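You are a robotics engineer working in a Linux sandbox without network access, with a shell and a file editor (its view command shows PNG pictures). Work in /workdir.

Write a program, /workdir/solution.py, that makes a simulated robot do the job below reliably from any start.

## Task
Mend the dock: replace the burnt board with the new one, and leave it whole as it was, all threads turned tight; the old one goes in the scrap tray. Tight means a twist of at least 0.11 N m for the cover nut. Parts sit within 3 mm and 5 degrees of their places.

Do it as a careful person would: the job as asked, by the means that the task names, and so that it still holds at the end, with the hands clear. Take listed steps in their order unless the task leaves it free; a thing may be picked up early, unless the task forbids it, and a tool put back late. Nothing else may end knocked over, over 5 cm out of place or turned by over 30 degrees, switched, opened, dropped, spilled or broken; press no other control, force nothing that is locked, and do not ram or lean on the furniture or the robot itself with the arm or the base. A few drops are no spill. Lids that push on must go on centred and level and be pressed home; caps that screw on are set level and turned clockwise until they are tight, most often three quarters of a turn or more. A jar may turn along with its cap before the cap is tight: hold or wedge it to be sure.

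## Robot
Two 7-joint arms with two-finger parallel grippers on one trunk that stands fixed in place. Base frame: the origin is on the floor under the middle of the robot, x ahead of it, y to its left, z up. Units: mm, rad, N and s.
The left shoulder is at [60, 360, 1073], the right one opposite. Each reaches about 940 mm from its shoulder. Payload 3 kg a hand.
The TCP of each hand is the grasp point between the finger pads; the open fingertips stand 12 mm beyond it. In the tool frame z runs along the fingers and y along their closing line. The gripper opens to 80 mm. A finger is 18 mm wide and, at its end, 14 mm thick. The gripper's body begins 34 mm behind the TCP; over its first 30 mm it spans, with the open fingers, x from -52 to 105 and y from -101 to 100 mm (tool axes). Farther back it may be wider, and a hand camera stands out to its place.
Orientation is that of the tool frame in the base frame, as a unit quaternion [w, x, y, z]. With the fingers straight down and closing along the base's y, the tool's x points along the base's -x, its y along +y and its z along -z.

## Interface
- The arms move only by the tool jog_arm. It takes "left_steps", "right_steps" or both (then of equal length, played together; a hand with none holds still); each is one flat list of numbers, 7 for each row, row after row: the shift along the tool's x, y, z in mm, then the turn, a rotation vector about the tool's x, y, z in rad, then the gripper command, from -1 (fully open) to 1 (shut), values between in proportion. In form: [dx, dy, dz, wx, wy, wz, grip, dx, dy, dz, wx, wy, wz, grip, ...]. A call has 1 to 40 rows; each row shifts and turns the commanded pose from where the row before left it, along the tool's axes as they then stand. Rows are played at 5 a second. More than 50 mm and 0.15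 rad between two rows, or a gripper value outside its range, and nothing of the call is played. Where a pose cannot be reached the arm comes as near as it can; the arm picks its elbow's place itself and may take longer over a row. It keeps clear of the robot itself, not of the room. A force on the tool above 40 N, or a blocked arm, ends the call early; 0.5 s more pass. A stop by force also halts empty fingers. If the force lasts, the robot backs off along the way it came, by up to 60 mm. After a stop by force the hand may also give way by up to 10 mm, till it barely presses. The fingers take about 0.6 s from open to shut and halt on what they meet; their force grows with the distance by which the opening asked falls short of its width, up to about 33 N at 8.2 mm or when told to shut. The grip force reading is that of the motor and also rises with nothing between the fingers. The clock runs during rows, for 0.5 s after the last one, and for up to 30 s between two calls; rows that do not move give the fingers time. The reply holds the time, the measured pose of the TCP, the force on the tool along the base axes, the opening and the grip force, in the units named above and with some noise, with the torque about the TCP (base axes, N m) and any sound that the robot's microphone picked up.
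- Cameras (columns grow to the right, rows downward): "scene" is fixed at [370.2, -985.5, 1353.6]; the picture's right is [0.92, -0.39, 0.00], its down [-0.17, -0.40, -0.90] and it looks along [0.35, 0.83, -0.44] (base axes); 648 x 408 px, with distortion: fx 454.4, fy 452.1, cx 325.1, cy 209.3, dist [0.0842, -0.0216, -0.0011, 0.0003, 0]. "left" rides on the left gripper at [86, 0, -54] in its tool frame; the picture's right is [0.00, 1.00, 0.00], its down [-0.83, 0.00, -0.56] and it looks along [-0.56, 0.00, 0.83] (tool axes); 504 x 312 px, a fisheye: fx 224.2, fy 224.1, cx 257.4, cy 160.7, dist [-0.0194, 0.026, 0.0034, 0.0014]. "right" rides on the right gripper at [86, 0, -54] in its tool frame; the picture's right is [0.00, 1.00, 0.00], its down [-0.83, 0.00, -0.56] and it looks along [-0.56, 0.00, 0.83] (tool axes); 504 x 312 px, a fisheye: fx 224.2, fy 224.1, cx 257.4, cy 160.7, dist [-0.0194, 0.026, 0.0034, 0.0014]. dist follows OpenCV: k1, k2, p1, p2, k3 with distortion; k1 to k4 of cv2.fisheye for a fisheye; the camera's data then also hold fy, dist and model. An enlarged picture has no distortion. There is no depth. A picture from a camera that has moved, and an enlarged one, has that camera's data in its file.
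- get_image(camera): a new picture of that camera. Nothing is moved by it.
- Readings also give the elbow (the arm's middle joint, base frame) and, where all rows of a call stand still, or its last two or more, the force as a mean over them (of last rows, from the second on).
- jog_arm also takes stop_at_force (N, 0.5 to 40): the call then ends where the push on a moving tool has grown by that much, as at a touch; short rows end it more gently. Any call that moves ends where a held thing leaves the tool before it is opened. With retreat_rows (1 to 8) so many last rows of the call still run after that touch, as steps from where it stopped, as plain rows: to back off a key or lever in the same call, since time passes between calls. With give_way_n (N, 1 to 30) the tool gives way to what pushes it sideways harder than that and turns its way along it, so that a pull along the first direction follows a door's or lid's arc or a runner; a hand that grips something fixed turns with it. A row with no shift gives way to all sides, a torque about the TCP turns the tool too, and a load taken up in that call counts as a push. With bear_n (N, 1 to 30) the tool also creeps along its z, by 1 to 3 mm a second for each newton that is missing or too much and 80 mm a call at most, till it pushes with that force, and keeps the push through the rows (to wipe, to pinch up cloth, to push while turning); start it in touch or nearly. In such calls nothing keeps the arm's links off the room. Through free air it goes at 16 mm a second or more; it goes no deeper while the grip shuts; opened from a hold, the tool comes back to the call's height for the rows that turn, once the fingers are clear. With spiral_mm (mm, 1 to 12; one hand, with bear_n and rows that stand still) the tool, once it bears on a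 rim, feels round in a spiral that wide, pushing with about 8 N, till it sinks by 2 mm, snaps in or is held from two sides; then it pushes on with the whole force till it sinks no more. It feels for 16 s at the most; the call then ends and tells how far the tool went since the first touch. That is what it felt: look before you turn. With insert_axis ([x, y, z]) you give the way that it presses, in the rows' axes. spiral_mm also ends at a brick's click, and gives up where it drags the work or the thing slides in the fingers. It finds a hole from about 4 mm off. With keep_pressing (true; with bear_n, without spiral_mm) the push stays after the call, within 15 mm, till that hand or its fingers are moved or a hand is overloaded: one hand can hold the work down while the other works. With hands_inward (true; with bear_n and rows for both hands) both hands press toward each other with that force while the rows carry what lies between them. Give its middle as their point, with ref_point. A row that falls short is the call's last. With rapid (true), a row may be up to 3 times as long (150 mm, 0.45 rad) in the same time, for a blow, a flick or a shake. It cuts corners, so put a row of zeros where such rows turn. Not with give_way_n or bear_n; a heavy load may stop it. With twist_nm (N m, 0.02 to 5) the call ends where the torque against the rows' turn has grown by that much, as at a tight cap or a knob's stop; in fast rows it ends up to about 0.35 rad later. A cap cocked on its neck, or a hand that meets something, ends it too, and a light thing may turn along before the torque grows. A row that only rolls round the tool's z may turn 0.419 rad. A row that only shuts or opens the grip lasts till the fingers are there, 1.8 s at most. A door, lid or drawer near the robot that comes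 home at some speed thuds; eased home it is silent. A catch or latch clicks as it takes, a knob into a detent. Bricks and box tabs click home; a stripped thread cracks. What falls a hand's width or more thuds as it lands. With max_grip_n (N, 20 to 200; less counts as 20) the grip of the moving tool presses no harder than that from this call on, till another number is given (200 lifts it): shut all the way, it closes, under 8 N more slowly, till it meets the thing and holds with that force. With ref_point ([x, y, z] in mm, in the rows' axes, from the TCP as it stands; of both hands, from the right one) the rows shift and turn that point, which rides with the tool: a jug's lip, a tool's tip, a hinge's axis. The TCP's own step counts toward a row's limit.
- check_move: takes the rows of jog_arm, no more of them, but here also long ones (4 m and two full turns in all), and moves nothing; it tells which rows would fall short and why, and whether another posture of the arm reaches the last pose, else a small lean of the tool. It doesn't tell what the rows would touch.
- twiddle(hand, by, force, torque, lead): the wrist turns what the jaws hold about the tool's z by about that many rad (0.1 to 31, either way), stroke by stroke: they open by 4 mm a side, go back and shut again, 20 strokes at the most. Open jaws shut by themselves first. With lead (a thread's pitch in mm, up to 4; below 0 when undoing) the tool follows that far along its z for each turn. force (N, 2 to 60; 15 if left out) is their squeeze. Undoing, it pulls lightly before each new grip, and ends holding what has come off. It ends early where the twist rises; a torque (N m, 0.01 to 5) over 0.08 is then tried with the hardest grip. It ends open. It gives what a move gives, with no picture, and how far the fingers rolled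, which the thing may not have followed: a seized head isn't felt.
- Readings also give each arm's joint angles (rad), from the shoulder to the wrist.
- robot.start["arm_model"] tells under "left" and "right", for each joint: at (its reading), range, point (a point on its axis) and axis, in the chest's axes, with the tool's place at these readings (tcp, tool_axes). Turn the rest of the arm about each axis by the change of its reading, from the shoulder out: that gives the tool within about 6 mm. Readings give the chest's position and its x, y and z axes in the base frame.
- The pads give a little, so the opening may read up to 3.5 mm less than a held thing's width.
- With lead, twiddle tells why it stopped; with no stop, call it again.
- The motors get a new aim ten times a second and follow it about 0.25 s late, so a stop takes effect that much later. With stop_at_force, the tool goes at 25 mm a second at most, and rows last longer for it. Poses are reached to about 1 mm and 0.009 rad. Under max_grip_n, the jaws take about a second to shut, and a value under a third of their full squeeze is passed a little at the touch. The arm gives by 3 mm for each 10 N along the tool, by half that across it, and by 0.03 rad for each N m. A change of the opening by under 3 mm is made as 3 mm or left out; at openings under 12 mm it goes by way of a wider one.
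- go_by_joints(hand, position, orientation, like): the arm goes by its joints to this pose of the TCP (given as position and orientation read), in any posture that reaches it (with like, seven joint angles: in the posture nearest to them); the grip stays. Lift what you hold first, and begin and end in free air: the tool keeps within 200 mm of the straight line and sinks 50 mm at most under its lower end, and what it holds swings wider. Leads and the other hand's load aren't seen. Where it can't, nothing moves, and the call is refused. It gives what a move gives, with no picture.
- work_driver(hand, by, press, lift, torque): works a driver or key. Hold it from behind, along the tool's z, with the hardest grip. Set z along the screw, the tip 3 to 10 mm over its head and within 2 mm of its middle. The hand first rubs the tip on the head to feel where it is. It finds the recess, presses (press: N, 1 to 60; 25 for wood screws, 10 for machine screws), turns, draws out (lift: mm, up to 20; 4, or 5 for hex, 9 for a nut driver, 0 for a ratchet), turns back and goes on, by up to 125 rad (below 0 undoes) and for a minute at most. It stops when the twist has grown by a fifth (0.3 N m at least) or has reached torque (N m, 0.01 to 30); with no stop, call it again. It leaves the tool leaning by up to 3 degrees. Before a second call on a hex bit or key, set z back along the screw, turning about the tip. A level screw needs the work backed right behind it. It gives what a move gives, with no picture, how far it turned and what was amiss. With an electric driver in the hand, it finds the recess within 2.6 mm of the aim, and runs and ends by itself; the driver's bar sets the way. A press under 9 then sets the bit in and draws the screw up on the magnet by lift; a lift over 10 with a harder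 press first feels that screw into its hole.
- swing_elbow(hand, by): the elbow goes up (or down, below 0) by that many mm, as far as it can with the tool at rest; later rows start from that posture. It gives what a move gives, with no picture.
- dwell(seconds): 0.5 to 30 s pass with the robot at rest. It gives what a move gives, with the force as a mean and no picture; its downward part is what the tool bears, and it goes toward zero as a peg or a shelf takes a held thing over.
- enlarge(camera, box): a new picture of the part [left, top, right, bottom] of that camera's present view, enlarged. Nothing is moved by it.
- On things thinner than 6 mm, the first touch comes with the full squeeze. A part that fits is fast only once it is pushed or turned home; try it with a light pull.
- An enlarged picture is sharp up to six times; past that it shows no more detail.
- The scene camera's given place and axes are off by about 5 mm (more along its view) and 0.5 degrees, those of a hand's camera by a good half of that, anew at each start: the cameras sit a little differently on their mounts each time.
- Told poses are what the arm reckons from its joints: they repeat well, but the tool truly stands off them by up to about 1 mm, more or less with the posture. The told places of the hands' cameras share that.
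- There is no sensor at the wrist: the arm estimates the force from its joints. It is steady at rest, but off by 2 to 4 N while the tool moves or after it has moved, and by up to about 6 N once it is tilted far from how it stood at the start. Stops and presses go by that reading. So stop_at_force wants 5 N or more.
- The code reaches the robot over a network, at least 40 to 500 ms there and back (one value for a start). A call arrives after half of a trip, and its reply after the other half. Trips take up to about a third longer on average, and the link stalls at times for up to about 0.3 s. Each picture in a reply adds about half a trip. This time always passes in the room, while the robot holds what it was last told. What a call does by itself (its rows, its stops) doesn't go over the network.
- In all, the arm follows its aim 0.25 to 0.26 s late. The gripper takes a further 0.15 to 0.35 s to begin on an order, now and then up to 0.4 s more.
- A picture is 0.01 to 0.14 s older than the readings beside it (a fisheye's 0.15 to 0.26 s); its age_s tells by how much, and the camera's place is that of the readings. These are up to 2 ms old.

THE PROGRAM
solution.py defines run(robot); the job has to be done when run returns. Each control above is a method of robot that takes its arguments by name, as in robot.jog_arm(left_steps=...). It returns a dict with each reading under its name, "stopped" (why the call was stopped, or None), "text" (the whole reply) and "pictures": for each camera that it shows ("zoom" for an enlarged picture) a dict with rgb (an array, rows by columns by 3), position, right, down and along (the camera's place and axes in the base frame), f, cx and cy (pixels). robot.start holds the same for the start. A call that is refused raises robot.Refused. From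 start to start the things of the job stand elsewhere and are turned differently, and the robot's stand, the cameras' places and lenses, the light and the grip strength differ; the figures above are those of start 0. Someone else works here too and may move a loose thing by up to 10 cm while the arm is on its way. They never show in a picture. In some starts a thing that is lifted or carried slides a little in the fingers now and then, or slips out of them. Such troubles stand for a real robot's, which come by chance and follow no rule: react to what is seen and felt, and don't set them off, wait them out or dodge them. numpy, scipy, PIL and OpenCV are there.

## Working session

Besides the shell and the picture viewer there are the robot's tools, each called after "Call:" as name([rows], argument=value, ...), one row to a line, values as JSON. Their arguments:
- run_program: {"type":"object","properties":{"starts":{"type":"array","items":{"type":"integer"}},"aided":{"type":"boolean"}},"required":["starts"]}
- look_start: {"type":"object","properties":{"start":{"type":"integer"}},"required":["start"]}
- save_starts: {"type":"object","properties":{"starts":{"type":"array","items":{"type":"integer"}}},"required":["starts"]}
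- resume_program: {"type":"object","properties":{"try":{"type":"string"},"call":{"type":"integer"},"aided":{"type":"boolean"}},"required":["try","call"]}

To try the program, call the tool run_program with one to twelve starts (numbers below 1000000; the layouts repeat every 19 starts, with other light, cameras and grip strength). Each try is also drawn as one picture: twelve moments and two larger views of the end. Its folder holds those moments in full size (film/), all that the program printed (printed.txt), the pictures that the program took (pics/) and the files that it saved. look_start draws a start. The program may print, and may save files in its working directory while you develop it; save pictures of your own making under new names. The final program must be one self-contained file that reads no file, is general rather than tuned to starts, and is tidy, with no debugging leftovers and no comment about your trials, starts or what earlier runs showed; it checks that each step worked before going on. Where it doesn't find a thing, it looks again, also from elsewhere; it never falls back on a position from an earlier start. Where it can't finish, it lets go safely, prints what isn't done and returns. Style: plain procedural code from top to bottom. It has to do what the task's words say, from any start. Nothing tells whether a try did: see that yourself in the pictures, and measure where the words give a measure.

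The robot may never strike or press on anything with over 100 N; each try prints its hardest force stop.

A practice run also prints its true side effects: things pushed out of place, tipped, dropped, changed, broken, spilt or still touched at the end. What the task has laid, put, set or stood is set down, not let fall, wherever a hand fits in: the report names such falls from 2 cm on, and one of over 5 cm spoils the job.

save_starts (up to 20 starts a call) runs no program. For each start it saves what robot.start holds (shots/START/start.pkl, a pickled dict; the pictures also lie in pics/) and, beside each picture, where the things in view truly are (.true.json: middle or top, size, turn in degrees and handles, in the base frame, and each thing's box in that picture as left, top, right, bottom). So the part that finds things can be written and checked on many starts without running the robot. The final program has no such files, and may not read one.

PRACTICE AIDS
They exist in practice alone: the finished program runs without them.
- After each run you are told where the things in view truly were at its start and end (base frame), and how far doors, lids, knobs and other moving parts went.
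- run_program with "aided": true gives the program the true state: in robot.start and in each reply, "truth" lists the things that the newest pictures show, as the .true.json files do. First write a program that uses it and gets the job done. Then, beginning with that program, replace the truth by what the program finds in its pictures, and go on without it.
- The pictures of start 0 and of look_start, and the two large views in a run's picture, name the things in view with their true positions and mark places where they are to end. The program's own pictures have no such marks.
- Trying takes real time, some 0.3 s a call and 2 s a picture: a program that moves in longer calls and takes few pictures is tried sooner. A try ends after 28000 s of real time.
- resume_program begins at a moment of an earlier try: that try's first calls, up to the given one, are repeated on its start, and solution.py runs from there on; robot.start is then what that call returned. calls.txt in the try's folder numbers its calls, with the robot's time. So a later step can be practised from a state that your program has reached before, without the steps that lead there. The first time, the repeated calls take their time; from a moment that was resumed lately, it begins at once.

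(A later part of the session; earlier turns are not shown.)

```bash
cd /workdir && cat src/f_job.py dev/dbg.py
```

```text
# ---------------------------------------------------------------- handling parts

def grip_of(name, turn):
    return pose_at(THINGS[name]["grip"], turn)


def grip_turns(name):
    return (0, 180) if THINGS[name]["period"] else (0, -45, 45, -90, 90, -135, 135, 180)


def best_hand(pose):
    """The hand at work if it reaches the pose with ease, else the one that reaches it better."""
    if reach_left(state["working"], pose) >= 20:
        return state["working"]
    return max(hands, key=lambda hand: reach_left(hand, pose))


def grasp_pose(hand, name, turn):
    """How the hand can take the part as it lies, leaning as little off it as reach and room allow; or None."""
    square, tops = places[name] @ grip_of(name, turn), known_tops(name)
    level = pose_at(square[:3, 3], yaw_of(square))
    slant = offset_between(level, square)[3:] * (tilt_of(square) > 2.5)
    axis = np.cross([0, 0, 1], toward_shoulder(hand, level)) @ level[:3, :3]
    for lean in (0, 3, 6, 9):
        for share in (1.0, 0.5, 0.0):
            pose = level @ turned(slant * share + axis * lean)
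            pose = raised(pose, 20 * np.sin(np.radians(np.linalg.norm(slant * (1 - share) - axis * lean))))
            if can_work(hand, pose, tops):
                return pose
    return None


def ways_to_take(name):
    """The hands and turns with which the part can be taken, the easiest first."""
    ways = []
    for hand in hands:
        for turn in grip_turns(name):
            pose = grasp_pose(hand, name, turn)
            if pose is not None:
                ease = (min(reach_left(hand, pose), 20) + min(roll_left(hand, pose), 40) / 8
                        - tilt_of(inverse(places[name]) @ pose) + 6 * (hand == state["working"]))
                ways.append((ease, hand, turn))
    if not ways:
        raise Stuck(f"no hand can take the {name} where it lies")
    return [way[1:] for way in sorted(ways, key=lambda way: -way[0])]


def take(hand, name, turn):
    """Measure the part once more, take it and lift it a little."""
    kind, own = THINGS[name], hands[hand]
    set_jaws(hand, kind["opening"])
    locate(hand, name, yaw_of(places[name]) + turn)
    if not kind["period"]:
        pose, score = measure_round(hand, NUT, places[name], 5.0)
        if score < SURE:
            raise Setback(f"the {name} was not seen from two sides")
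        places[name] = pose
    grasp = grasp_pose(hand, name, turn)
    if grasp is None:
        raise Setback(f"the {name} lies otherwise than planned for")
    travel(hand, grasp @ pose_at([0, 0, 25]))
    above = hands[hand]["aim"]
    go(hand, grasp @ pose_at([0, 0, 22]), step=4.0, guarded=True)
    if lower(hand, grasp) > 3.5:
        go(hand, above)
        raise Setback(f"the fingers met something on their way down to the {name}")
    set_jaws(hand, 0)
    if abs(jaw_width(hand) - kind["width"]) > 2.5:
        set_jaws(hand, kind["opening"])
        go(hand, above)
        raise Setback(f"the fingers did not close on the {name}")
    hold = offset_between(pose_at([0, 0, 0], turn), inverse(places[name]) @ hand_pose(hand))
    hold *= [1, 0, 1, 0, 1, 0] if kind["period"] else [0, 0, 1, 0, 0, 0]
    own.update(load=name, source=places[name], hold=inverse(nudged(pose_at([0, 0, 0], turn), hold[None])[0]))
    lift(hand, kind["entry"] + 4)


def lift(hand, height):
    goal = raised(hands[hand]["aim"], height)
    if not any(go(hand, goal, step=3.0, guarded=True) for _ in range(3)):
        raise Setback(f"the {hands[hand]['load']} did not come free")


def release(hand):
    own = hands[hand]
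    name, own["load"] = own["load"], None
    places[name] = hand_pose(hand) @ own["hold"]
    set_jaws(hand, THINGS[name]["opening"])
    go(hand, within_reach(hand, raised(own["aim"], 30), 3.0), step=10.0)


def set_down(hand, spot):
    """Carry the load to a level place, lower it till it rests and let go."""
    own = hands[hand]
    name, grip = own["load"], spot @ inverse(own["hold"])
    goal = pose_at(grip[:3, 3], yaw_of(grip))
    if can_work(hand, grip, known_tops(name)):
        goal = grip
    travel(hand, goal)
    lower(hand, goal, beyond=14.0, slow=8.0)
    release(hand)
    places[name] = pose_at([*places[name][:2, 3], spot[2, 3]], yaw_of(places[name]))


def choose_spot(hand, name, turn, yaws, also=lambda spot: True):
    tops = known_tops(name)
    spots = free_spots(hand, name, yaws)
    for spare in (40, 7):
        for spot in spots:
            pose = spot @ grip_of(name, turn)
            if reach_left(hand, pose) >= spare and can_work(hand, pose, tops) and also(spot):
                return spot
    raise Stuck(f"there is no free place for the {name}")


def spot_in_tray(hand, turn):
    """Where this hand can lay a board in the tray, with its bulky side kept over the dock; or None."""
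    tray, tops = places["tray"], known_tops("burnt board")
    x, y, _ = tray[:3, 3] - places["housing"][:3, 3]
    outline = [[i * length, j * width, 0] for i in (-1, 1) for j in (-1, 1) for length, width in ((30, 21), (12, 30))]
    offsets, spots = np.arange(-20, 21, 4), []
    for swing in (0, -10, 10, -20, 20):
        for point in carry_points(tray, [[i, j, TRAY_FLOOR[2]] for i in offsets for j in offsets]):
            spot = pose_at(point, np.degrees(np.arctan2(y, x)) + swing - turn)
            room = (TRAY_FLOOR[:2] - np.abs(carry_points(inverse(tray) @ spot, outline)[:, :2])).min()
            pose = spot @ grip_of("burnt board", turn)
            if room >= 4 and can_work(hand, pose, tops):
                spots.append((min(room, 12) + min(reach_left(hand, pose), 20) - abs(swing) / 5, spot))
    return max(spots, key=lambda spot: spot[0])[1] if spots else None


def lay_in_tray(hand, turn):
    """Lay the load in the tray, after making sure where the tray is."""
    for _ in range(4):
        spot = spot_in_tray(hand, turn)
        if spot is None:
            raise Setback("the tray is out of this hand's reach")
        travel(hand, raised(spot @ grip_of("burnt board", turn), 36))
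        before = places["tray"]
        tray = recognise(without_load(hand, look(hand)), "tray", before)
        if tray is None:
            search(hand, "tray", before[:3, 3])
        elif apart(tray, before) > 3:
            places["tray"] = tray
        else:
            return set_down(hand, spot)
    raise Setback("the tray was not where it had been seen")


def push_home(hand, name, seat):
    """Lower the load into its seat; where it lands on something, try again a little to each side."""
    entry, goal = THINGS[name]["entry"], seat @ inverse(hands[hand]["hold"])
    around = [(0, 0)] + [(radius, angle) for radius in (0.6, 1.2) for angle in (0, 180, 90, 270, 45, 225, 135, 315)]
    for radius, angle in around:
        shifted = pose_at(carry_points(pose_at([0, 0, 0], yaw_of(seat) + angle), [radius, 0, 0])) @ goal
        align(hand, raised(shifted, entry + 2.5))
        if lower(hand, shifted, beyond=2.0, slow=entry + 3) < min(entry / 2, 2.0):
            return
    lift(hand, entry + 5)
    raise Setback(f"the {name} did not go into its place")


def fit_in_dock(hand, name):
    """Carry the load over the housing, measure the one against the other and put it in."""
    own, entry = hands[hand], THINGS[name]["entry"]
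    for stage in range(1 if name == "cover" else 2):
        goal = places["housing"] @ seats[name] @ inverse(own["hold"])
        if stage == 0:
            travel(hand, goal)
            if name == "cover":
                travel(hand, within_reach(hand, own["aim"] @ pose_at([45, 0, 0])))
        else:
            go(hand, raised(goal, own["aim"][2, 3] - goal[2, 3]))
            if lower(hand, raised(goal, entry + 6)) > 2:
                lift(hand, 10)
                raise Setback(f"the {name} met something on its way in")
        measure_hold(hand)
        if tilt_of(own["hold"]) > 5 or abs(inverse(own["hold"])[0, 3] - THINGS[name]["grip"][0]) > 8:
            raise Setback(f"the {name} sits askew in the fingers")
        view = without_load(hand, look(hand, outline_at("housing", places["housing"])))
        housing = recognise(view, "housing", places["housing"])
        if housing is None:
            raise Setback("the dock was not where it had been seen")
        note_place("housing", housing)
    seat = places["housing"] @ seats[name]
    goal = seat @ inverse(own["hold"])
    go(hand, raised(goal, own["aim"][2, 3] - goal[2, 3]))
    push_home(hand, name, seat)
    release(hand)


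def put_back(hand):
    """After a setback, lay whatever the hand still holds where it was taken from, or on a free place."""
    own = hands[hand]
    for _ in range(2):
        try:
            if own["load"]:
                set_down(hand, own["spare"])
        except Setback as setback:
            print(f"Setback: {setback}.")


def attempts(step, name, count=6):
    """Run a step until it reports that it is done."""
    for _ in range(count):
        try:
            if step(name):
                return
        except Setback as setback:
            print(f"Setback: {setback}.")
            put_back(state["working"])
    raise Stuck(f"the {name} could not be handled")


# ---------------------------------------------------------------- the steps of the job
# Each step makes one attempt and gives whether a last look showed it done.

def is_aside(name):
    x, y, z = (inverse(places["housing"]) @ places[name])[:3, 3]
    return (abs(x) > 75 or abs(y) > 55) and z < 10


def is_in_tray(name):
    x, y, z = (inverse(places["tray"]) @ places[name])[:3, 3]
    return abs(x) < TRAY_FLOOR[0] - 15 and abs(y) < TRAY_FLOOR[1] - 15 and z < TRAY_FLOOR[2] + 6


def move_to_spot(name, yaws, also=lambda spot: True):
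    hand, turn = ways_to_take(name)[0]
    use(hand)
    hands[hand]["spare"] = spot = choose_spot(hand, name, turn, yaws, also)
    take(hand, name, turn)
    set_down(hand, spot)
    locate(hand, name)


def set_aside(name):
    use(best_hand(raised(places["housing"], 60)))
    locate_dock(state["working"])
    yaw = yaw_of(places["housing"] @ seats[name])
    move_to_spot(name, [yaw])
    return is_aside(name)


def way_to(name, can_end):
    """A hand and turn that serve from where the part lies to its goal; it is moved nearer first if need be."""
    ends = [(hand, turn) for hand in hands for turn in grip_turns(name) if can_end(hand, turn)]
    if not ends:
        raise Stuck(f"no hand reaches the place for the {name}")
    for _ in range(3):
        for hand, turn in ways_to_take(name):
            pose = grasp_pose(hand, name, turn)
            if (hand, turn) in ends and abs(offset_between(places[name] @ grip_of(name, turn), pose)[4]) < 4:
                use(hand)
                return hand, turn
        tops = known_tops(name)
        move_to_spot(name, yaw_of(places["housing"]) + np.array([0, 180, 90, -90]),
                     lambda spot: any(reach_left(hand, spot) > 20 and can_work(hand, spot @ grip_of(name, turn), tops)
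                                      for hand, turn in ends))
    raise Stuck(f"the {name} could not be brought within reach")


def scrap(name):
    if "new board" not in seats:
        use(best_hand(raised(places["housing"], 60)))
        locate_dock(state["working"])
        turn = yaw_of(inverse(places["housing"]) @ locate(state["working"], name))
        seats["new board"] = seats[name] = seats[name] @ pose_at([0, 0, 0], 180 * round(turn / 180))
        search(state["working"], "tray", places.get("tray", places["housing"])[:3, 3])
    hand, turn = way_to(name, lambda hand, turn: spot_in_tray(hand, turn) is not None)
    hands[hand]["spare"] = choose_spot(hand, name, turn, [yaw_of(places[name])]) if is_seated(name, 3.0) else places[name]
    take(hand, name, turn)
    lay_in_tray(hand, turn)
    locate(hand, name, yaw_of(hands[hand]["aim"]))
    return is_in_tray(name)


def fit(name):
    use(best_hand(raised(places["housing"], 60)))
    locate(state["working"], "housing")
    seat, tops = places["housing"] @ seats[name], known_tops(name)
    hand, turn = way_to(name, lambda hand, turn: can_work(hand, seat @ grip_of(name, turn), tops)
                        and reach_left(hand, seat) >= min(20, max(reach_left(other, seat) for other in hands)))
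    level = is_aside(name) and tilt_of(places[name]) < 6
    hands[hand]["spare"] = None if level else choose_spot(hand, name, turn, [yaw_of(seat)])
    take(hand, name, turn)
    if level:
        hands[hand]["spare"] = pose_at(places[name][:3, 3], yaw_of(places[name]))
    fit_in_dock(hand, name)
    if name != "cover":
        locate(hand, "housing")
    locate(hand, name)
    return is_seated(name, 1.3 if name == "cover" else 1.0)


def grip_nut_on_stud(hand, nut):
    grasp = pose_at(nut[:3, 3] + THINGS["left nut"]["grip"], yaw_of(hands[hand]["aim"]))
    align(hand, raised(grasp, 13), 0.4)
    if lower(hand, grasp) > 2.5:
        go(hand, raised(grasp, 30))
        raise Setback("the fingers met something on their way down to the nut")


def twiddle(hand, by, **options):
    reply = call("twiddle", hand=hand, by=by, force=30, lead=THREAD_PITCH * np.sign(by), **options)
    hands[hand].update(aim=hand_pose(hand), grip=1 - jaw_width(hand) / 40)
    return reply["stopped"] or ""


def unscrew(name):
    kind = THINGS[name]
    hand = best_hand(raised(places["housing"] @ seats[name], 30))
    use(hand)
    own = hands[hand]
    own["spare"] = spot = choose_spot(hand, name, 0, middle_yaw(hand, places[name]) + np.array([45, 0, -45, 90]) * SIDES[hand])
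    locate_dock(hand)
    set_jaws(hand, kind["opening"])
    seat = places["housing"] @ seats[name]
    nut, score = measure_round(hand, NUT, seat, 3.0)
    if score < SURE:
        if measure_round(hand, STUD, seat, 0.3)[1] < SURE - 0.1:
            raise Setback(f"the {name} was not seen on its stud")
        locate(hand, name)
        return True
    grip_nut_on_stud(hand, nut)
    for _ in range(5):
        twiddle(hand, -31)
        if jaw_width(hand) < kind["width"] + 2.5:
            break
    else:
        go(hand, raised(own["aim"], 30))
        raise Setback(f"the {name} did not come off")
    own.update(load=name, grip=1.0, hold=inverse(grip_of(name, 0)))
    lift(hand, 8)
    set_down(hand, spot)
    locate(hand, name)
    return is_aside(name)


def screw_on(name):
    kind = THINGS[name]
    hand = best_hand(raised(places["housing"] @ seats[name], 30))
    use(hand)
    own = hands[hand]
    locate_dock(hand)
    set_jaws(hand, kind["opening"])
    seat = places["housing"] @ seats[name]
    if apart(places[name], seat) < 4:
        nut, score = measure_round(hand, NUT, places[name], 4.0)
        if score < SURE:
            search(hand, name, seat[:3, 3])
            return False
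        grip_nut_on_stud(hand, nut)
    else:
        hand, turn = way_to(name, lambda other, turn: other == hand)
        take(hand, name, turn)
        own["spare"] = places[name]
        stud, score = measure_round(hand, STUD, seat, 0.1)
        if score < SURE - 0.1:
            raise Setback(f"the stud for the {name} was not seen")
        measure_hold(hand)
        yaw = yaw_of(own["aim"] @ own["hold"])
        push_home(hand, name, pose_at(stud[:3, 3] + [0, 0, STUD_TOP - COVER_TOP - kind["entry"]], yaw))
        places[name], own["load"] = hand_pose(hand) @ own["hold"], None
    tight = any("rose to the torque" in twiddle(hand, 31, torque=TIGHT) for _ in range(4))
    set_jaws(hand, kind["opening"])
    go(hand, within_reach(hand, raised(own["aim"], 30), 3.0), step=10.0)
    locate_dock(hand)
    seat = places["housing"] @ seats[name]
    nut, score = measure_round(hand, NUT, seat, 3.0)
    places[name] = nut
    return tight and score >= SURE and abs(nut[2, 3] - seat[2, 3]) < 1.5


TIGHT = 0.25


def prepare(robot):
    state.update(robot=robot, readings=dict(robot.start), working="left")
    places.clear()
    seats.clear()
    chest = pose_at(robot.start["chest position"])
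    chest[:3, :3] = np.transpose(robot.start["chest axes"])
    for hand in SIDES:
        picture = robot.start["pictures"][hand]
        hands[hand] = dict(aim=hand_pose(hand), grip=-1.0, load=None, calibrated=False, mount=np.eye(4),
                           shoulder=carry_points(chest, robot.start["arm_model"][hand]["point"][0]),
                           camera=inverse(hand_pose(hand)) @ told_pose(picture), lens=lens_of(picture),
                           size=picture["rgb"].shape[1::-1], cast=colour_cast(np.asarray(picture["rgb"])))


def survey():
    """Find the dock, calibrate the hand that works at it, and find the tray and the new board."""
    park("right")
    find_dock("left")
    hand = best_hand(raised(places["housing"], 60))
    use(hand)
    feel_height(hand)
    dock = places["housing"][:3, 3]
    search(hand, "tray", dock + [0, -120, 0])
    use("left")
    search("left", "new board", dock + [0, 140, 0])


def run(robot):
    prepare(robot)
    steps = [("unscrew the left nut", unscrew, "left nut"), ("unscrew the right nut", unscrew, "right nut"),
             ("lift off the cover", set_aside, "cover"), ("lift off the shield", set_aside, "shield"),
             ("scrap the burnt board", scrap, "burnt board"), ("fit the new board", fit, "new board"),
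             ("put back the shield", fit, "shield"), ("put back the cover", fit, "cover"),
             ("tighten the left nut", screw_on, "left nut"), ("tighten the right nut", screw_on, "right nut")]
    try:
        survey()
        while steps:
            attempts(*steps[0][1:])
            steps.pop(0)
        print("The dock is mended.")
    except (Stuck, Setback, robot.Refused) as trouble:
        print(f"Stopped: {trouble}. Not done: {'; '.join(step[0] for step in steps)}.")
        put_back(state["working"])
    park(state["working"])


# ---- development logging
import time as _t, sys as _sys, traceback as _tb
np.set_printoptions(precision=2,suppress=True,linewidth=200)
def _show(p): return 'None' if p is None else '%.2f %.2f %.2f y%.2f t%.2f'%(*p[:3,3],yaw_of(p),tilt_of(p))
def _fmt(a):
    if isinstance(a,np.ndarray): return '['+_show(a)+']' if a.shape==(4,4) else str(a) if a.size<7 else '..'
    if isinstance(a,dict): return 'v%s'%a.get('n','')
    if isinstance(a,list):
        for k in ('NUT','STUD','COVER','SHIELD','HOUSING'):
            if a is globals()[k]: return k
        return '..'
    if isinstance(a,tuple): return '('+', '.join(_fmt(x) for x in a)+')'
    if isinstance(a,float): return '%.2f'%a
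    if callable(a): return a.__name__
    return str(a)
_depth=[0];_n=[0]
def _log(*a): print('%6.1f'%state['readings']['clock'],' '*_depth[0]+' '.join(str(x) for x in a))
def _wrap(name,enter=False):
    f=globals()[name]
    def g(*a,**k):
        if enter: _log('>',name,*[_fmt(x) for x in a])
        _depth[0]+=1
        try: r=f(*a,**k)
        finally: _depth[0]-=1
        if not enter or r is not None: _log(name,*([] if enter else [_fmt(x) for x in a]),'->',_fmt(r))
        return r
    g.__name__=name;globals()[name]=g
_call=call
def call(control,**k):
    r=_call(control,**k);_n[0]+=1
    if control=='twiddle': _log('twiddle',k['by'],r['stopped'],r.get('fingers rolled'),_show(hand_pose(k['hand'])),jaw_width(k['hand']))
    elif r.get('stopped') or any('reach' in x for x in r):
        h=state['working'];_log('  stop:',r['stopped'],[x for x in r if 'reach' in x],_show(hand_pose(h)),jaw_width(h),'F',r.get(h+'_force'))
    return r
_look=look;_meta=[]
def look(hand,corners=None):
    v=_look(hand,corners);v['n']=len(_meta)
    _meta.append(dict(n=v['n'],hand=hand,pose=hand_pose(hand),width=jaw_width(hand),mount=hands[hand]['mount'],cast=hands[hand]['cast'],told=v['told'],load=hands[hand]['load'],hold=hands[hand].get('hold'),clock=state['readings']['clock'],fits=[],truth=state['readings'].get('truth')))
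    return v
_ff=fit_from
def fit_from(view,model,guess,spread,prior=None,prior_spread=None):
    r=_ff(view,model,guess,spread,prior,prior_spread)
    nm=[k for k,t in THINGS.items() if t['model'] is model];nm=nm[0] if nm else 'stud'
    _meta[view['n']]['fits'].append(dict(name=nm,guess=guess,pose=r[0],score=r[1],spread=spread,prior=prior,prior_spread=prior_spread))
    _log('  fit v%d'%view['n'],nm,_show(r[0]),'s%.2f'%r[1])
    return r
_mh=measure_hold
def measure_hold(hand):
    b=hands[hand]['hold'];_mh(hand);_log('hold',_show(inverse(hands[hand]['hold'])),'change',offset_between(b,hands[hand]['hold']))
_al=align
def align(hand,goal,tolerance=0.3):
    n=_n[0];_al(hand,goal,tolerance);_log('align',_n[0]-n,offset_between(goal,hand_pose(hand)))
_is=is_seated
def is_seated(name,slack=1.0):
    r=_is(name,slack)
    if slack<2: _log('SEATED',name,r,offset_between(places['housing']@seats[name],places[name]))
    return r
for _k in 'unscrew set_aside scrap fit screw_on take set_down lay_in_tray fit_in_dock push_home calibrate feel_height search find_dock park move_to_spot put_back'.split(): _wrap(_k,True)
for _k in 'lower measure_round choose_spot solve_mount way_to raise_camera'.split(): _wrap(_k)
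_run=run
def run(robot):
    import pickle,io,contextlib
    t=_t.time();buf=open('log.txt','w',buffering=1)
    with contextlib.redirect_stdout(buf):
        try: _run(robot)
        except BaseException: print(_tb.format_exc())
    buf.close();pickle.dump(_meta,open('meta.pkl','wb'))
    L=open('log.txt').read().split('\n')
    print('\n'.join(l for l in L if l and not l[:6].replace('.','').strip().isdigit())[-1500:]);print('real',round(_t.time()-t))
```

Call:
run_program(starts=[1,3,10,15])

```text
start 1: the program ran to its end; ended at 636 s after 177 calls; force stops 0; side effects: none; picture: runs/014_start1/film.png
truly, at the start (base frame, mm): dock housing middle [653.0, 141.0, 881.0], turned -95.0 degrees; new board middle [640.0, 360.0, 866.0], turned -21.0 degrees; dock cover middle [653.0, 141.0, 904.0], turned -95.0 degrees; cover nut middle [658.0, 197.0, 902.0], turned -95.0 degrees; cover nut middle [648.0, 85.0, 902.0], turned -95.0 degrees; scrap tray top [611.0, -26.0, 862.0], turned -152.0 degrees; foam pad middle [633.0, 287.0, 862.0], turned -90.0 degrees; scrap tray middle [611.0, -26.0, 870.0], turned -152.0 degrees; dock leaflet middle [629.0, -429.0, 983.0], turned -89.0 degrees; repair mat middle [634.0, 127.0, 854.0], turned -90.0 degrees; front panel middle [880.0, 17.0, 856.0], turned -86.0 degrees; needle file middle [781.0, 109.0, 855.0], turned -90.0 degrees
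truly, at the end (base frame, mm): dock housing middle [653.0, 141.0, 881.0], turned -95.0 degrees; new board middle [640.0, 360.0, 866.0], turned -21.0 degrees; shield can middle [554.0, 263.0, 871.0], turned -92.0 degrees; dock cover middle [713.0, 471.0, 861.0], turned -95.0 degrees; cover nut middle [564.0, 153.0, 863.0], turned -134.0 degrees; cover nut middle [569.0, 218.0, 863.0], turned -133.0 degrees; burnt board middle [653.0, 141.0, 876.0], turned -95.0 degrees; scrap tray top [612.0, -25.0, 862.0], turned -152.0 degrees; dock leaflet middle [629.0, -429.0, 983.0], turned -89.0 degrees; foam pad middle [637.0, 288.0, 862.0], turned -90.0 degrees
truly, parts that move: tilde key switch slides from 0 (shut) to 0 (open) mm: -0 at the start, -0 to -0 on the way, -0 at the end; escape key switch slides from 0 (shut) to 0 (open) mm: -0 at the start, -0 to -0 on the way, -0 at the end; quote key switch slides from 0 (shut) to 0 (open) mm: -0 at the start, -0 to -0 on the way, -0 at the end; function key switch slides from 0 (shut) to 0 (open) mm: -0 at the start, -0 to -0 on the way, -0 at the end; tab key switch slides from 0 (shut) to 0 (open) mm: -0 at the start, -0 to -0 on the way, -0 at the end; rewind key switch slides from 0 (shut) to 0 (open) mm: -0 at the start, -0 to -0 on the way, -0 at the end; menu key switch slides from 0 (shut) to 0 (open) mm: -0 at the start, -0 to -0 on the way, -0 at the end; one key switch slides from 0 (shut) to 0 (open) mm: -0 at the start, -0 to -0 on the way, -0 at the end
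Setback: the shield slipped out of the fingers.
Stopped: the shield was not found. Not done: lift off the shield; scrap the burnt board; fit the new board; put back the shield; put back the cover; tighten the left nut; tighten the right nut.
real 805

start 3: the program ran to its end; ended at 891 s after 318 calls; force stops 0; side effects: none; picture: runs/014_start3/film.png
truly, at the start (base frame, mm): dock housing middle [744.0, 137.0, 881.0], turned -85.0 degrees; new board middle [788.0, 355.0, 866.0], turned 14.0 degrees; dock cover middle [744.0, 137.0, 904.0], turned -85.0 degrees; cover nut middle [739.0, 193.0, 902.0], turned -85.0 degrees; cover nut middle [749.0, 81.0, 902.0], turned -85.0 degrees; scrap tray top [746.0, -9.0, 862.0], turned 179.0 degrees; foam pad middle [723.0, 289.0, 862.0], turned -88.0 degrees; scrap tray middle [746.0, -9.0, 870.0], turned 179.0 degrees; repair mat middle [728.0, 130.0, 854.0], turned -88.0 degrees; dock leaflet middle [721.0, -356.0, 983.0], turned -89.0 degrees
truly, at the end (base frame, mm): dock housing middle [744.0, 137.0, 881.0], turned -85.0 degrees; dock cover middle [744.0, 137.0, 904.0], turned -85.0 degrees; cover nut middle [666.0, 206.0, 863.0], turned -153.0 degrees; cover nut middle [666.0, 274.0, 863.0], turned -157.0 degrees; burnt board middle [753.0, -11.0, 870.0], turned -88.0 degrees; scrap tray top [746.0, -9.0, 862.0], turned 179.0 degrees; dock leaflet middle [721.0, -356.0, 983.0], turned -89.0 degrees
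truly, parts that move: function key switch slides from 0 (shut) to 0 (open) mm: -0 at the start, -0 to -0 on the way, -0 at the end; quote key switch slides from 0 (shut) to 0 (open) mm: -0 at the start, -0 to -0 on the way, -0 at the end; tilde key switch slides from 0 (shut) to 0 (open) mm: -0 at the start, -0 to -0 on the way, -0 at the end; shift key switch slides from 0 (shut) to 0 (open) mm: -0 at the start, -0 to -0 on the way, -0 at the end; tab key switch slides from 0 (shut) to 0 (open) mm: -0 at the start, -0 to -0 on the way, -0 at the end; escape key switch slides from 0 (shut) to 0 (open) mm: -0 at the start, -0 to -0 on the way, -0 at the end; a key switch slides from 0 (shut) to 0 (open) mm: -0 at the start, -0 to -0 on the way, -0 at the end
solution.py:376: RuntimeWarning: invalid value encountered in divide
  return total / max(weight, 0.3 * whole)
Setback: the stud for the left nut was not seen.
Setback: the stud for the left nut was not seen.
Setback: the left nut slipped out of the fingers.
Stopped: no hand can take the left nut where it lies. Not done: tighten the left nut; tighten the right nut.
real 967

start 10: the program ran to its end; ended at 956 s after 337 calls; force stops 0; side effects: none; picture: runs/014_start10/film.png
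truly, at the start (base frame, mm): dock housing middle [628.0, 68.0, 881.0], turned -89.0 degrees; new board middle [665.0, 186.0, 870.0], turned 14.0 degrees; dock cover middle [628.0, 68.0, 904.0], turned -89.0 degrees; cover nut middle [627.0, 124.0, 902.0], turned -89.0 degrees; cover nut middle [629.0, 12.0, 902.0], turned -89.0 degrees; scrap tray top [605.0, -102.0, 862.0], turned -154.0 degrees; dock leaflet middle [637.0, -497.0, 983.0], turned -94.0 degrees; foam pad middle [622.0, 199.0, 862.0], turned -86.0 degrees; scrap tray middle [605.0, -102.0, 870.0], turned -154.0 degrees; printed spacer block middle [820.0, 250.0, 857.0], turned -85.0 degrees; cover glass middle [820.0, 410.0, 851.0], turned -94.0 degrees; front panel middle [880.0, -83.0, 856.0], turned -86.0 degrees; repair mat middle [635.0, 39.0, 854.0], turned -86.0 degrees; soldering iron cord middle [901.0, -447.0, 857.0]; needle file middle [781.0, 9.0, 855.0], turned -90.0 degrees; antistatic zip bag middle [919.0, -83.0, 857.0], turned -86.0 degrees
truly, at the end (base frame, mm): dock housing middle [627.0, 67.0, 881.0], turned -88.0 degrees; new board middle [626.0, 68.0, 876.0], turned -88.0 degrees; shield can middle [627.0, 67.0, 876.0], turned -89.0 degrees; dock cover middle [732.0, 434.0, 861.0], turned -90.0 degrees; cover nut middle [556.0, 174.0, 863.0], turned -119.0 degrees; cover nut middle [592.0, 302.0, 855.0], turned -125.0 degrees; burnt board middle [601.0, -106.0, 870.0], turned -97.0 degrees; scrap tray top [605.0, -103.0, 862.0], turned -154.0 degrees; dock leaflet middle [637.0, -497.0, 983.0], turned -94.0 degrees
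truly, parts that move: alcohol spray trigger turns from 0 (shut) to 20 (open) degrees: -0 at the start, -0 to -0 on the way, -0 at the end; escape key switch slides from 0 (shut) to 0 (open) mm: -0 at the start, -0 to -0 on the way, -0 at the end; tilde key switch slides from 0 (shut) to 0 (open) mm: -0 at the start, -0 to -0 on the way, -0 at the end; rewind key switch slides from 0 (shut) to 0 (open) mm: -0 at the start, -0 to -0 on the way, -0 at the end; tab key switch slides from 0 (shut) to 0 (open) mm: -0 at the start, -0 to -0 on the way, -0 at the end; quote key switch slides from 0 (shut) to 0 (open) mm: -0 at the start, -0 to -0 on the way, -0 at the end; menu key switch slides from 0 (shut) to 0 (open) mm: -0 at the start, -0 to -0 on the way, -0 at the end; function key switch slides from 0 (shut) to 0 (open) mm: -0 at the start, -0 to -0 on the way, -0 at the end
Setback: the dock was not where it had been seen.
Setback: the dock was not where it had been seen.
Setback: the cover slipped out of the fingers.
Setback: the dock was not where it had been seen.
Setback: the dock was not where it had been seen.
Setback: the dock was not where it had been seen.
Stopped: the cover could not be handled. Not done: put back the cover; tighten the left nut; tighten the right nut.
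real 1006

start 15: the program ran to its end; ended at 581 s after 108 calls; force stops 0; side effects: none; picture: runs/014_start15/film.png
truly, at the start (base frame, mm): dock housing middle [778.0, -34.0, 881.0], turned -92.0 degrees; new board middle [702.0, 139.0, 866.0], turned 100.0 degrees; dock cover middle [778.0, -34.0, 904.0], turned -92.0 degrees; cover nut middle [779.0, 22.0, 902.0], turned -92.0 degrees; cover nut middle [776.0, -90.0, 902.0], turned -92.0 degrees; scrap tray top [750.0, -223.0, 862.0], turned -91.0 degrees; foam pad middle [755.0, 105.0, 862.0], turned -91.0 degrees; scrap tray middle [750.0, -223.0, 870.0], turned -91.0 degrees; dock leaflet middle [717.0, -526.0, 983.0], turned -89.0 degrees; repair mat middle [752.0, -55.0, 854.0], turned -91.0 degrees; printed spacer block middle [920.0, 200.0, 857.0], turned -85.0 degrees; needle file middle [881.0, -41.0, 855.0], turned -90.0 degrees; cover glass middle [920.0, 360.0, 851.0], turned -94.0 degrees
truly, at the end (base frame, mm): dock housing middle [776.0, -32.0, 881.0], turned -91.0 degrees; new board middle [702.0, 139.0, 866.0], turned 100.0 degrees; dock cover middle [776.0, -32.0, 904.0], turned -91.0 degrees; cover nut middle [683.0, -28.0, 863.0], turned -114.0 degrees; cover nut middle [689.0, -100.0, 863.0], turned 118.0 degrees; scrap tray top [750.0, -223.0, 862.0], turned -91.0 degrees; dock leaflet middle [717.0, -526.0, 983.0], turned -89.0 degrees
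truly, parts that move: tilde key switch slides from 0 (shut) to 0 (open) mm: -0 at the start, -0 to -0 on the way, -0 at the end; quote key switch slides from 0 (shut) to 0 (open) mm: -0 at the start, -0 to -0 on the way, -0 at the end; escape key switch slides from 0 (shut) to 0 (open) mm: -0 at the start, -0 to -0 on the way, -0 at the end; tab key switch slides from 0 (shut) to 0 (open) mm: -0 at the start, -0 to -0 on the way, -0 at the end; function key switch slides from 0 (shut) to 0 (open) mm: -0 at the start, -0 to -0 on the way, -0 at the end; shift key switch slides from 0 (shut) to 0 (open) mm: -0 at the start, -0 to -0 on the way, -0 at the end; one key switch slides from 0 (shut) to 0 (open) mm: -0 at the start, -0 to -0 on the way, -0 at the end; menu key switch slides from 0 (shut) to 0 (open) mm: -0 at the start, -0 to -0 on the way, -0 at the end
Stopped: there is no free place for the cover. Not done: lift off the cover; lift off the shield; scrap the burnt board; fit the new board; put back the shield; put back the cover; tighten the left nut; tighten the right nut.
real 714
```

```bash
cd /workdir && cat runs/014_start3/log.txt | cut -c1-190 | head -330
```

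```text
   0.0 > park right
   4.0 > find_dock left
   6.1    fit v1 cover 743.91 137.33 896.15 y94.85 t0.18 s0.88
   6.1 > calibrate left
  11.5    fit v2 cover 742.76 140.11 895.95 y-85.14 t0.39 s0.88
  15.9    fit v3 cover 741.75 135.58 895.84 y-85.16 t0.21 s0.86
  18.8    fit v4 cover 741.30 138.18 895.72 y-85.07 t0.15 s0.83
  23.2    fit v5 cover 745.79 140.15 896.12 y-85.10 t0.54 s0.89
  26.1    fit v6 cover 747.10 137.88 895.66 y-85.10 t0.24 s0.83
  26.1  solve_mount .. .. -> ([744.22 137.28 895.89 y-85.13 t0.04], [-0.02 2.19 1.71 y-0.03 t0.16], 0.25)
  26.1  raise_camera left 0.00 -> None
  26.1 > feel_height left
  31.0    fit v7 cover 744.28 137.20 895.83 y-85.09 t0.59 s0.92
  38.0     stop: stopped in row 14 (left hand): the force on the tool changed by as much as was asked; the commanded pose now lies on the row's line, as far along as the tool got [] 744.60 1
  39.7     stop: stopped in row 5 (left hand): the force on the tool changed by as much as was asked; the commanded pose now lies on the row's line, as far along as the tool got [] 744.60 13
  39.7  lower left [744.47 136.90 897.83 y-85.09 t0.00] -> 12.07
  40.9  raise_camera left -1.93 -> None
  40.9 > search left tray [744.47  16.9  858.9 ]
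  45.9    fit v9 tray 748.71 -10.49 857.64 y178.30 t0.24 s0.86
  45.9 > search left new board [744.47 276.9  858.9 ]
  49.7    fit v11 new board 789.76 355.16 859.68 y14.22 t0.31 s0.95
  49.7 > unscrew left nut
  58.1  choose_spot left left nut 0 [ -13.83  -58.83 -103.83   31.17] -> [654.47 208.90 858.90 y-13.83 t0.00]
  62.8    fit v14 cover 744.30 137.05 894.07 y-85.04 t0.57 s0.94
  70.5     fit v15 left nut 739.72 191.75 897.06 y-85.04 t0.02 s0.96
  70.5     fit v16 left nut 739.63 193.05 897.46 y-85.04 t0.01 s0.95
  70.5  measure_round left NUT [739.59 192.52 898.07 y-85.04 t0.00] 3.00 -> ([739.53 192.95 897.92 y-85.04 t0.00], 0.88)
  78.0  align 6 [-0.79 -0.58 -0.22 -0.12 -0.11  0.07]
  80.9  lower left [739.53 192.95 911.42 y4.97 t0.00] -> -0.22
 143.3  twiddle -31 None -14.312 739.40 193.50 913.80 y105.44 t0.49 28.3
 217.6  twiddle -31 None -15.708 739.60 193.20 915.70 y105.85 t0.81 28.0
 261.9  twiddle -31 it has come off its thread and is still held -9.425 738.70 194.20 923.10 y106.01 t0.80 17.1
 263.3  > set_down left [654.47 208.90 858.90 y-13.83 t0.00]
 272.0      stop: stopped in row 8 (left hand): the force on the tool changed by as much as was asked; the commanded pose now lies on the row's line, as far along as the tool got [] 654.40 2
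 272.0   lower left [654.47 208.90 872.40 y-13.83 t0.00] -> 0.70
 276.2    fit v17 left nut 654.44 208.87 857.75 y-14.01 t0.03 s1.00
 276.2 unscrew -> True
 276.2 > unscrew right nut
 285.2  choose_spot left right nut 0 [ -22.04  -67.04 -112.04   22.96] -> [666.44 274.73 859.07 y-22.04 t0.00]
 289.8    fit v20 cover 743.78 137.96 893.69 y-84.74 t0.56 s0.93
 297.5     fit v21 left nut 749.64 81.19 897.17 y-84.74 t0.01 s0.91
 297.5     fit v22 left nut 749.99 82.03 897.43 y-84.74 t0.01 s0.96
 297.5  measure_round left NUT [749.00 81.86 897.69 y-84.74 t0.00] 3.00 -> ([749.54 81.96 897.86 y-84.74 t0.00], 0.91)
 299.7  align 1 [ 0.13 -0.38  0.24  0.11 -0.01 -0.1 ]
 302.8  lower left [749.54 81.96 911.36 y5.03 t0.00] -> 0.24
 378.2  twiddle -31 None -17.104 749.30 82.10 914.20 y85.54 t0.16 28.0
 452.4  twiddle -31 None -15.708 749.30 81.90 916.80 y85.54 t0.69 28.3
 483.4  twiddle -31 it has come off its thread and is still held -6.283 748.90 82.10 922.80 y86.19 t1.04 17.1
 484.9  > set_down left [666.44 274.73 859.07 y-22.04 t0.00]
 493.3      stop: stopped in row 9 (left hand): the force on the tool changed by as much as was asked; the commanded pose now lies on the row's line, as far along as the tool got [] 666.30 2
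 493.3   lower left [666.44 274.73 872.57 y-22.04 t0.00] -> 1.13
 497.3    fit v23 left nut 666.69 274.06 857.66 y-22.37 t0.02 s0.99
 497.3 unscrew -> True
 497.3 > set_aside cover
 500.7    fit v24 cover 743.66 137.63 893.68 y-84.79 t0.72 s0.97
 500.7  > move_to_spot cover ..
 510.7   choose_spot left cover 0 .. <lambda> -> [695.90 461.26 850.68 y-84.79 t0.00]
 510.7   > take left cover 0
 516.5      fit v27 cover 743.76 137.67 893.69 y-84.83 t0.61 s0.97
 522.9    lower left [743.67 137.85 912.68 y-84.83 t0.00] -> 0.22
 526.9   > set_down left [695.90 461.26 850.68 y-84.79 t0.00]
 536.6       stop: stopped in row 11 (left hand): the force on the tool changed by as much as was asked; the commanded pose now lies on the row's line, as far along as the tool got [] 696.80
 536.6    lower left [695.85 461.76 869.60 y-84.79 t0.25] -> -0.10
 540.7     fit v28 cover 696.28 461.12 850.85 y-85.09 t0.33 s0.96
 540.7 set_aside -> True
 540.7 > set_aside shield
 545.7    fit v29 housing 743.92 137.96 859.30 y-84.96 t0.36 s0.93
 545.7  > move_to_spot shield ..
 555.3   choose_spot left shield 0 .. <lambda> -> [821.92 443.96 851.30 y-84.96 t0.00]
 555.3   > take left shield 0
 560.9      fit v32 shield 743.72 137.94 864.01 y-84.93 t0.56 s0.91
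 568.0    lower left [743.65 138.21 892.00 y-84.93 t0.00] -> 0.20
 571.3   > set_down left [821.92 443.96 851.30 y-84.96 t0.00]
 581.1       stop: stopped in row 11 (left hand): the force on the tool changed by as much as was asked; the commanded pose now lies on the row's line, as far along as the tool got [] 822.80
 581.1    lower left [821.93 443.86 879.40 y-84.96 t0.64] -> 0.00
 585.6     fit v33 shield 822.45 443.25 851.04 y-85.26 t0.62 s0.98
 585.6 set_aside -> True
 585.6 > scrap burnt board
 591.0    fit v34 housing 743.66 137.57 859.25 y-84.95 t0.39 s0.96
 593.0    fit v35 burnt board 743.69 137.73 869.14 y-84.92 t0.48 s0.74
 593.0  > search left tray [748.71 -10.49 857.64]
 598.4     fit v37 tray 748.72 -10.27 857.80 y178.29 t0.24 s0.86
 598.4  way_to burnt board <lambda> -> (left, 0)
 605.2  choose_spot left burnt board 0 .. -> [797.66 539.57 851.25 y-84.92 t0.00]
 605.2  > take left burnt board 0
 611.4     fit v40 burnt board 743.58 137.63 868.86 y-84.91 t0.43 s0.78
 617.8   lower left [743.22 140.71 886.35 y-84.91 t0.00] -> -0.55
 620.8  > lay_in_tray left 0
 623.8     fit v41 tray 746.02 -9.41 858.13 y178.63 t0.66 s0.81
 623.8   > set_down left [752.70 -10.37 861.81 y-88.04 t0.00]
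 630.6       stop: stopped in row 10 (left hand): the force on the tool changed by as much as was asked; the commanded pose now lies on the row's line, as far along as the tool got [] 752.90
 630.6    lower left [752.62 -7.86 878.97 y-88.04 t0.65] -> 0.93
 634.7    fit v42 burnt board 753.03 -10.36 863.55 y-88.23 t0.34 s0.82
 634.7 scrap -> True
 634.7 > fit new board
 638.1    fit v43 housing 743.60 137.40 859.30 y-84.95 t0.37 s0.97
 638.1  way_to new board <lambda> -> (left, 0)
 638.1  > take left new board 0
 642.5     fit v44 new board 787.69 355.19 859.13 y14.18 t0.29 s0.92
 649.1   lower left [784.71 354.40 876.61 y14.18 t0.00] -> -0.31
 652.1  > fit_in_dock left new board
 656.8     fit v45 new board 742.75 136.56 879.37 y-86.16 t0.41 s0.80
 656.8   hold -3.57 0.03 17.40 y1.10 t0.38 change [ 0.98 -0.02 -0.05  0.23  0.58 -1.1 ]
 656.8     fit v46 housing 745.10 139.08 860.76 y-85.13 t0.39 s0.63
 656.8     fit v46 housing 745.10 139.08 860.76 y94.87 t0.39 s0.63
 656.8     fit v46 housing 743.06 162.77 860.98 y94.89 t0.32 s0.31
 660.3   lower left [744.98 142.55 901.17 y-84.03 t0.57] -> -0.27
 660.3     fit v47 new board 744.77 139.47 880.84 y-84.47 t2.07 s0.85
 660.3   hold -3.90 0.24 19.94 y0.38 t2.04 change [-0.27 -0.26 -2.65 -0.24  1.74  0.71]
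 660.3     fit v48 housing 744.84 139.09 860.86 y-85.24 t0.71 s0.65
 660.3     fit v48 housing 743.53 138.03 859.38 y94.92 t0.44 s0.71
 660.3     fit v48 housing 742.62 165.83 861.04 y95.06 t0.51 s0.40
 660.3     fit v48 housing 760.81 159.32 857.87 y4.80 t0.64 s0.68
 662.5   > push_home left new board [743.58 138.09 869.38 y-85.08 t0.44]
 668.8    align 6 [0.5  0.67 0.59 0.23 0.08 0.04]
 671.2    lower left [743.58 142.11 889.30 y-84.70 t2.37] -> 0.20
 676.0    fit v49 housing 743.81 137.71 859.46 y-84.98 t0.40 s0.96
 678.0    fit v50 new board 743.85 137.55 869.39 y-84.89 t0.36 s0.88
 678.0  SEATED new board True [ 0.23  0.05 -0.07  0.06  0.07  0.09]
 678.0 fit -> True
 678.0 > fit shield
 680.0    fit v51 housing 743.79 137.68 859.38 y-84.95 t0.33 s0.96
 680.0  way_to shield <lambda> -> (left, 0)
 680.0  > take left shield 0
 686.0     fit v52 shield 822.16 443.70 850.62 y-85.31 t0.56 s0.97
 693.0   lower left [822.14 443.98 878.62 y-85.31 t0.00] -> 0.08
 696.4  > fit_in_dock left shield
 701.1     fit v53 shield 742.68 138.98 897.72 y-85.29 t0.29 s0.92
 701.1   hold 1.22 -0.01 27.18 y0.07 t0.29 change [-0.89 -0.03  0.8  -0.09  0.12 -0.07]
 701.1     fit v54 housing 743.68 137.93 859.25 y-85.02 t0.28 s0.92
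 707.0   lower left [743.82 136.86 903.74 y-84.95 t0.02] -> 0.36
 707.0     fit v55 shield 743.60 137.88 877.23 y-85.27 t0.28 s0.91
 707.0   hold 0.78 0.73 26.87 y0.22 t0.34 change [ 0.44 -0.79  0.31 -0.12  0.   -0.15]
 707.0     fit v56 housing 743.43 137.82 859.64 y-84.97 t0.45 s0.74
 709.5   > push_home left shield [743.43 137.86 864.44 y-84.97 t0.45]
 715.8    align 6 [ 0.37  0.03  0.08  0.   -0.32 -0.46]
 718.3    lower left [744.24 137.36 891.32 y-84.76 t0.22] -> 0.28
 723.3    fit v57 housing 743.92 137.65 859.44 y-84.94 t0.32 s0.95
 725.1    fit v58 shield 743.77 137.40 864.39 y-84.84 t0.57 s0.92
 725.1  SEATED shield True [ 0.26 -0.17  0.15  0.06 -0.24  0.1 ]
 725.1 fit -> True
 725.1 > fit cover
 727.6    fit v59 housing 743.59 137.53 859.42 y-84.94 t0.33 s0.97
 727.6  way_to cover <lambda> -> (left, 0)
 727.6  > take left cover 0
 733.9     fit v60 cover 696.04 460.74 850.12 y-85.03 t0.59 s0.96
 741.0   lower left [696.04 460.94 869.12 y-85.03 t0.00] -> 0.28
 744.8  > fit_in_dock left cover
 751.5     fit v61 cover 747.07 93.36 919.75 y-84.64 t0.14 s0.90
 751.5   hold 0.37 0.60 18.45 y0.07 t0.03 change [-0.55 -0.6   0.93  0.02  0.32 -0.07]
 751.5     fit v62 housing 743.74 137.53 859.20 y-84.99 t0.38 s0.53
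 751.5     fit v62 housing 744.35 130.85 859.20 y95.05 t0.29 s0.44
 751.5     fit v62 housing 741.98 157.54 859.09 y95.02 t0.36 s0.52
 751.5     fit v62 housing 762.12 152.80 858.29 y5.02 t0.13 s0.43
 753.7   > push_home left cover [743.60 137.71 894.20 y-84.99 t0.38]
 760.4    align 6 [ 0.32  0.21  0.24  0.13 -0.2   0.11]
 763.7    lower left [744.17 137.49 912.66 y-84.91 t0.35] -> 0.04
 767.8    fit v63 cover 744.18 137.54 893.78 y-84.73 t0.62 s0.96
 767.8  SEATED cover True [ 0.22  0.55 -0.42 -0.05 -0.28  0.25]
 767.8 fit -> True
 767.8 > screw_on left nut
 769.6    fit v64 cover 744.26 137.80 893.83 y-84.78 t0.65 s0.96
 771.1  way_to left nut <lambda> -> (left, 0)
 771.1  > take left left nut 0
 774.4     fit v65 left nut 654.45 209.00 858.27 y-14.01 t0.03 s1.00
 780.3      fit v66 left nut 654.37 208.89 858.17 y-14.01 t0.04 s1.00
 780.3      fit v67 left nut 653.26 207.68 857.69 y-14.01 t0.02 s0.98
 780.3   measure_round left NUT [654.45 209.00 858.27 y-14.01 t0.03] 5.00 -> ([653.54 209.02 859.14 y-14.01 t0.03], 0.97)
 789.6   lower left [653.55 209.01 872.64 y-14.01 t0.00] -> 0.56
 799.1     fit v68 stud 737.40 193.64 898.08 y-85.04 t0.00 s0.00
 799.1     fit v69 stud 740.62 190.83 898.32 y-85.04 t0.00 s0.00
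 799.1  measure_round left STUD [739.07 193.59 898.25 y-85.04 t0.00] 0.10 -> ([738.66 193.35 898.01 y-85.04 t0.00], 0.00)
Setback: the stud for the left nut was not seen.
 799.1 > put_back left
 799.1  > set_down left [653.54 209.02 859.14 y-14.01 t0.03]
 807.9      stop: stopped in row 10 (left hand): the force on the tool changed by as much as was asked; the commanded pose now lies on the row's line, as far along as the tool got [] 654.00 
 807.9   lower left [653.55 209.01 873.20 y-14.01 t0.03] -> -1.00
 810.6 > screw_on left nut
 814.0    fit v70 cover 744.12 137.66 893.67 y-84.71 t0.65 s0.98
 814.0  way_to left nut <lambda> -> (left, 0)
 814.0  > take left left nut 0
 817.6     fit v71 left nut 655.27 208.88 857.66 y-14.01 t0.01 s1.00
 823.6      fit v72 left nut 655.26 209.09 857.83 y-14.01 t0.01 s1.00
 823.6      fit v73 left nut 654.16 208.18 857.36 y-14.01 t0.01 s0.98
 823.6   measure_round left NUT [655.27 208.88 857.66 y-14.01 t0.01] 5.00 -> ([654.44 209.26 858.67 y-14.01 t0.01], 0.98)
 833.0   lower left [654.44 209.26 872.17 y-14.01 t0.00] -> -0.17
 842.4     fit v74 stud 737.62 193.47 897.95 y-84.97 t0.00 s0.00
 842.4     fit v75 stud 738.70 192.66 897.18 y-84.97 t0.01 s0.00
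 842.4  measure_round left STUD [738.80 193.42 898.09 y-84.97 t0.00] 0.10 -> ([738.81 193.19 897.93 y-84.97 t0.00], 0.00)
Setback: the stud for the left nut was not seen.
 842.4 > put_back left
 842.4  > set_down left [654.44 209.26 858.67 y-14.01 t0.01]
 850.9      stop: stopped in row 10 (left hand): the force on the tool changed by as much as was asked; the commanded pose now lies on the row's line, as far along as the tool got [] 654.30 
 850.9   lower left [654.44 209.26 872.10 y-14.01 t0.01] -> -0.50
 853.7 > screw_on left nut
 857.2    fit v76 cover 744.19 137.78 893.99 y-84.73 t0.63 s0.97
 857.2  way_to left nut <lambda> -> (left, 0)
 857.2  > take left left nut 0
 860.8     fit v77 left nut 654.82 208.55 857.14 y-14.25 t0.03 s1.00
 866.7      fit v78 left nut 655.30 208.97 857.89 y-14.25 t0.03 s1.00
 866.7      fit v79 left nut 654.17 207.71 857.23 y-14.25 t0.03 s0.98
 866.7   measure_round left NUT [654.82 208.55 857.14 y-14.25 t0.03] 5.00 -> ([654.48 209.12 858.81 y-14.25 t0.03], 0.97)
 876.1   lower left [654.49 209.11 872.31 y-14.25 t0.00] -> -0.41
 880.7     stop: stopped in row 5 (left hand): the held thing left the tool; the commanded pose is now the measured one [] 691.40 202.50 933.20 y-14.25 t0.36 0.0 F [0.5, 0.8, -1.4]
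Setback: the left nut slipped out of the fingers.
 880.7 > put_back left
 880.7 > screw_on left nut
 884.0    fit v80 cover 744.49 137.62 893.69 y-84.73 t0.38 s0.97
Stopped: no hand can take the left nut where it lies. Not done: tighten the left nut; tighten the right nut.
 885.5 > put_back left
 885.5 > park left
```

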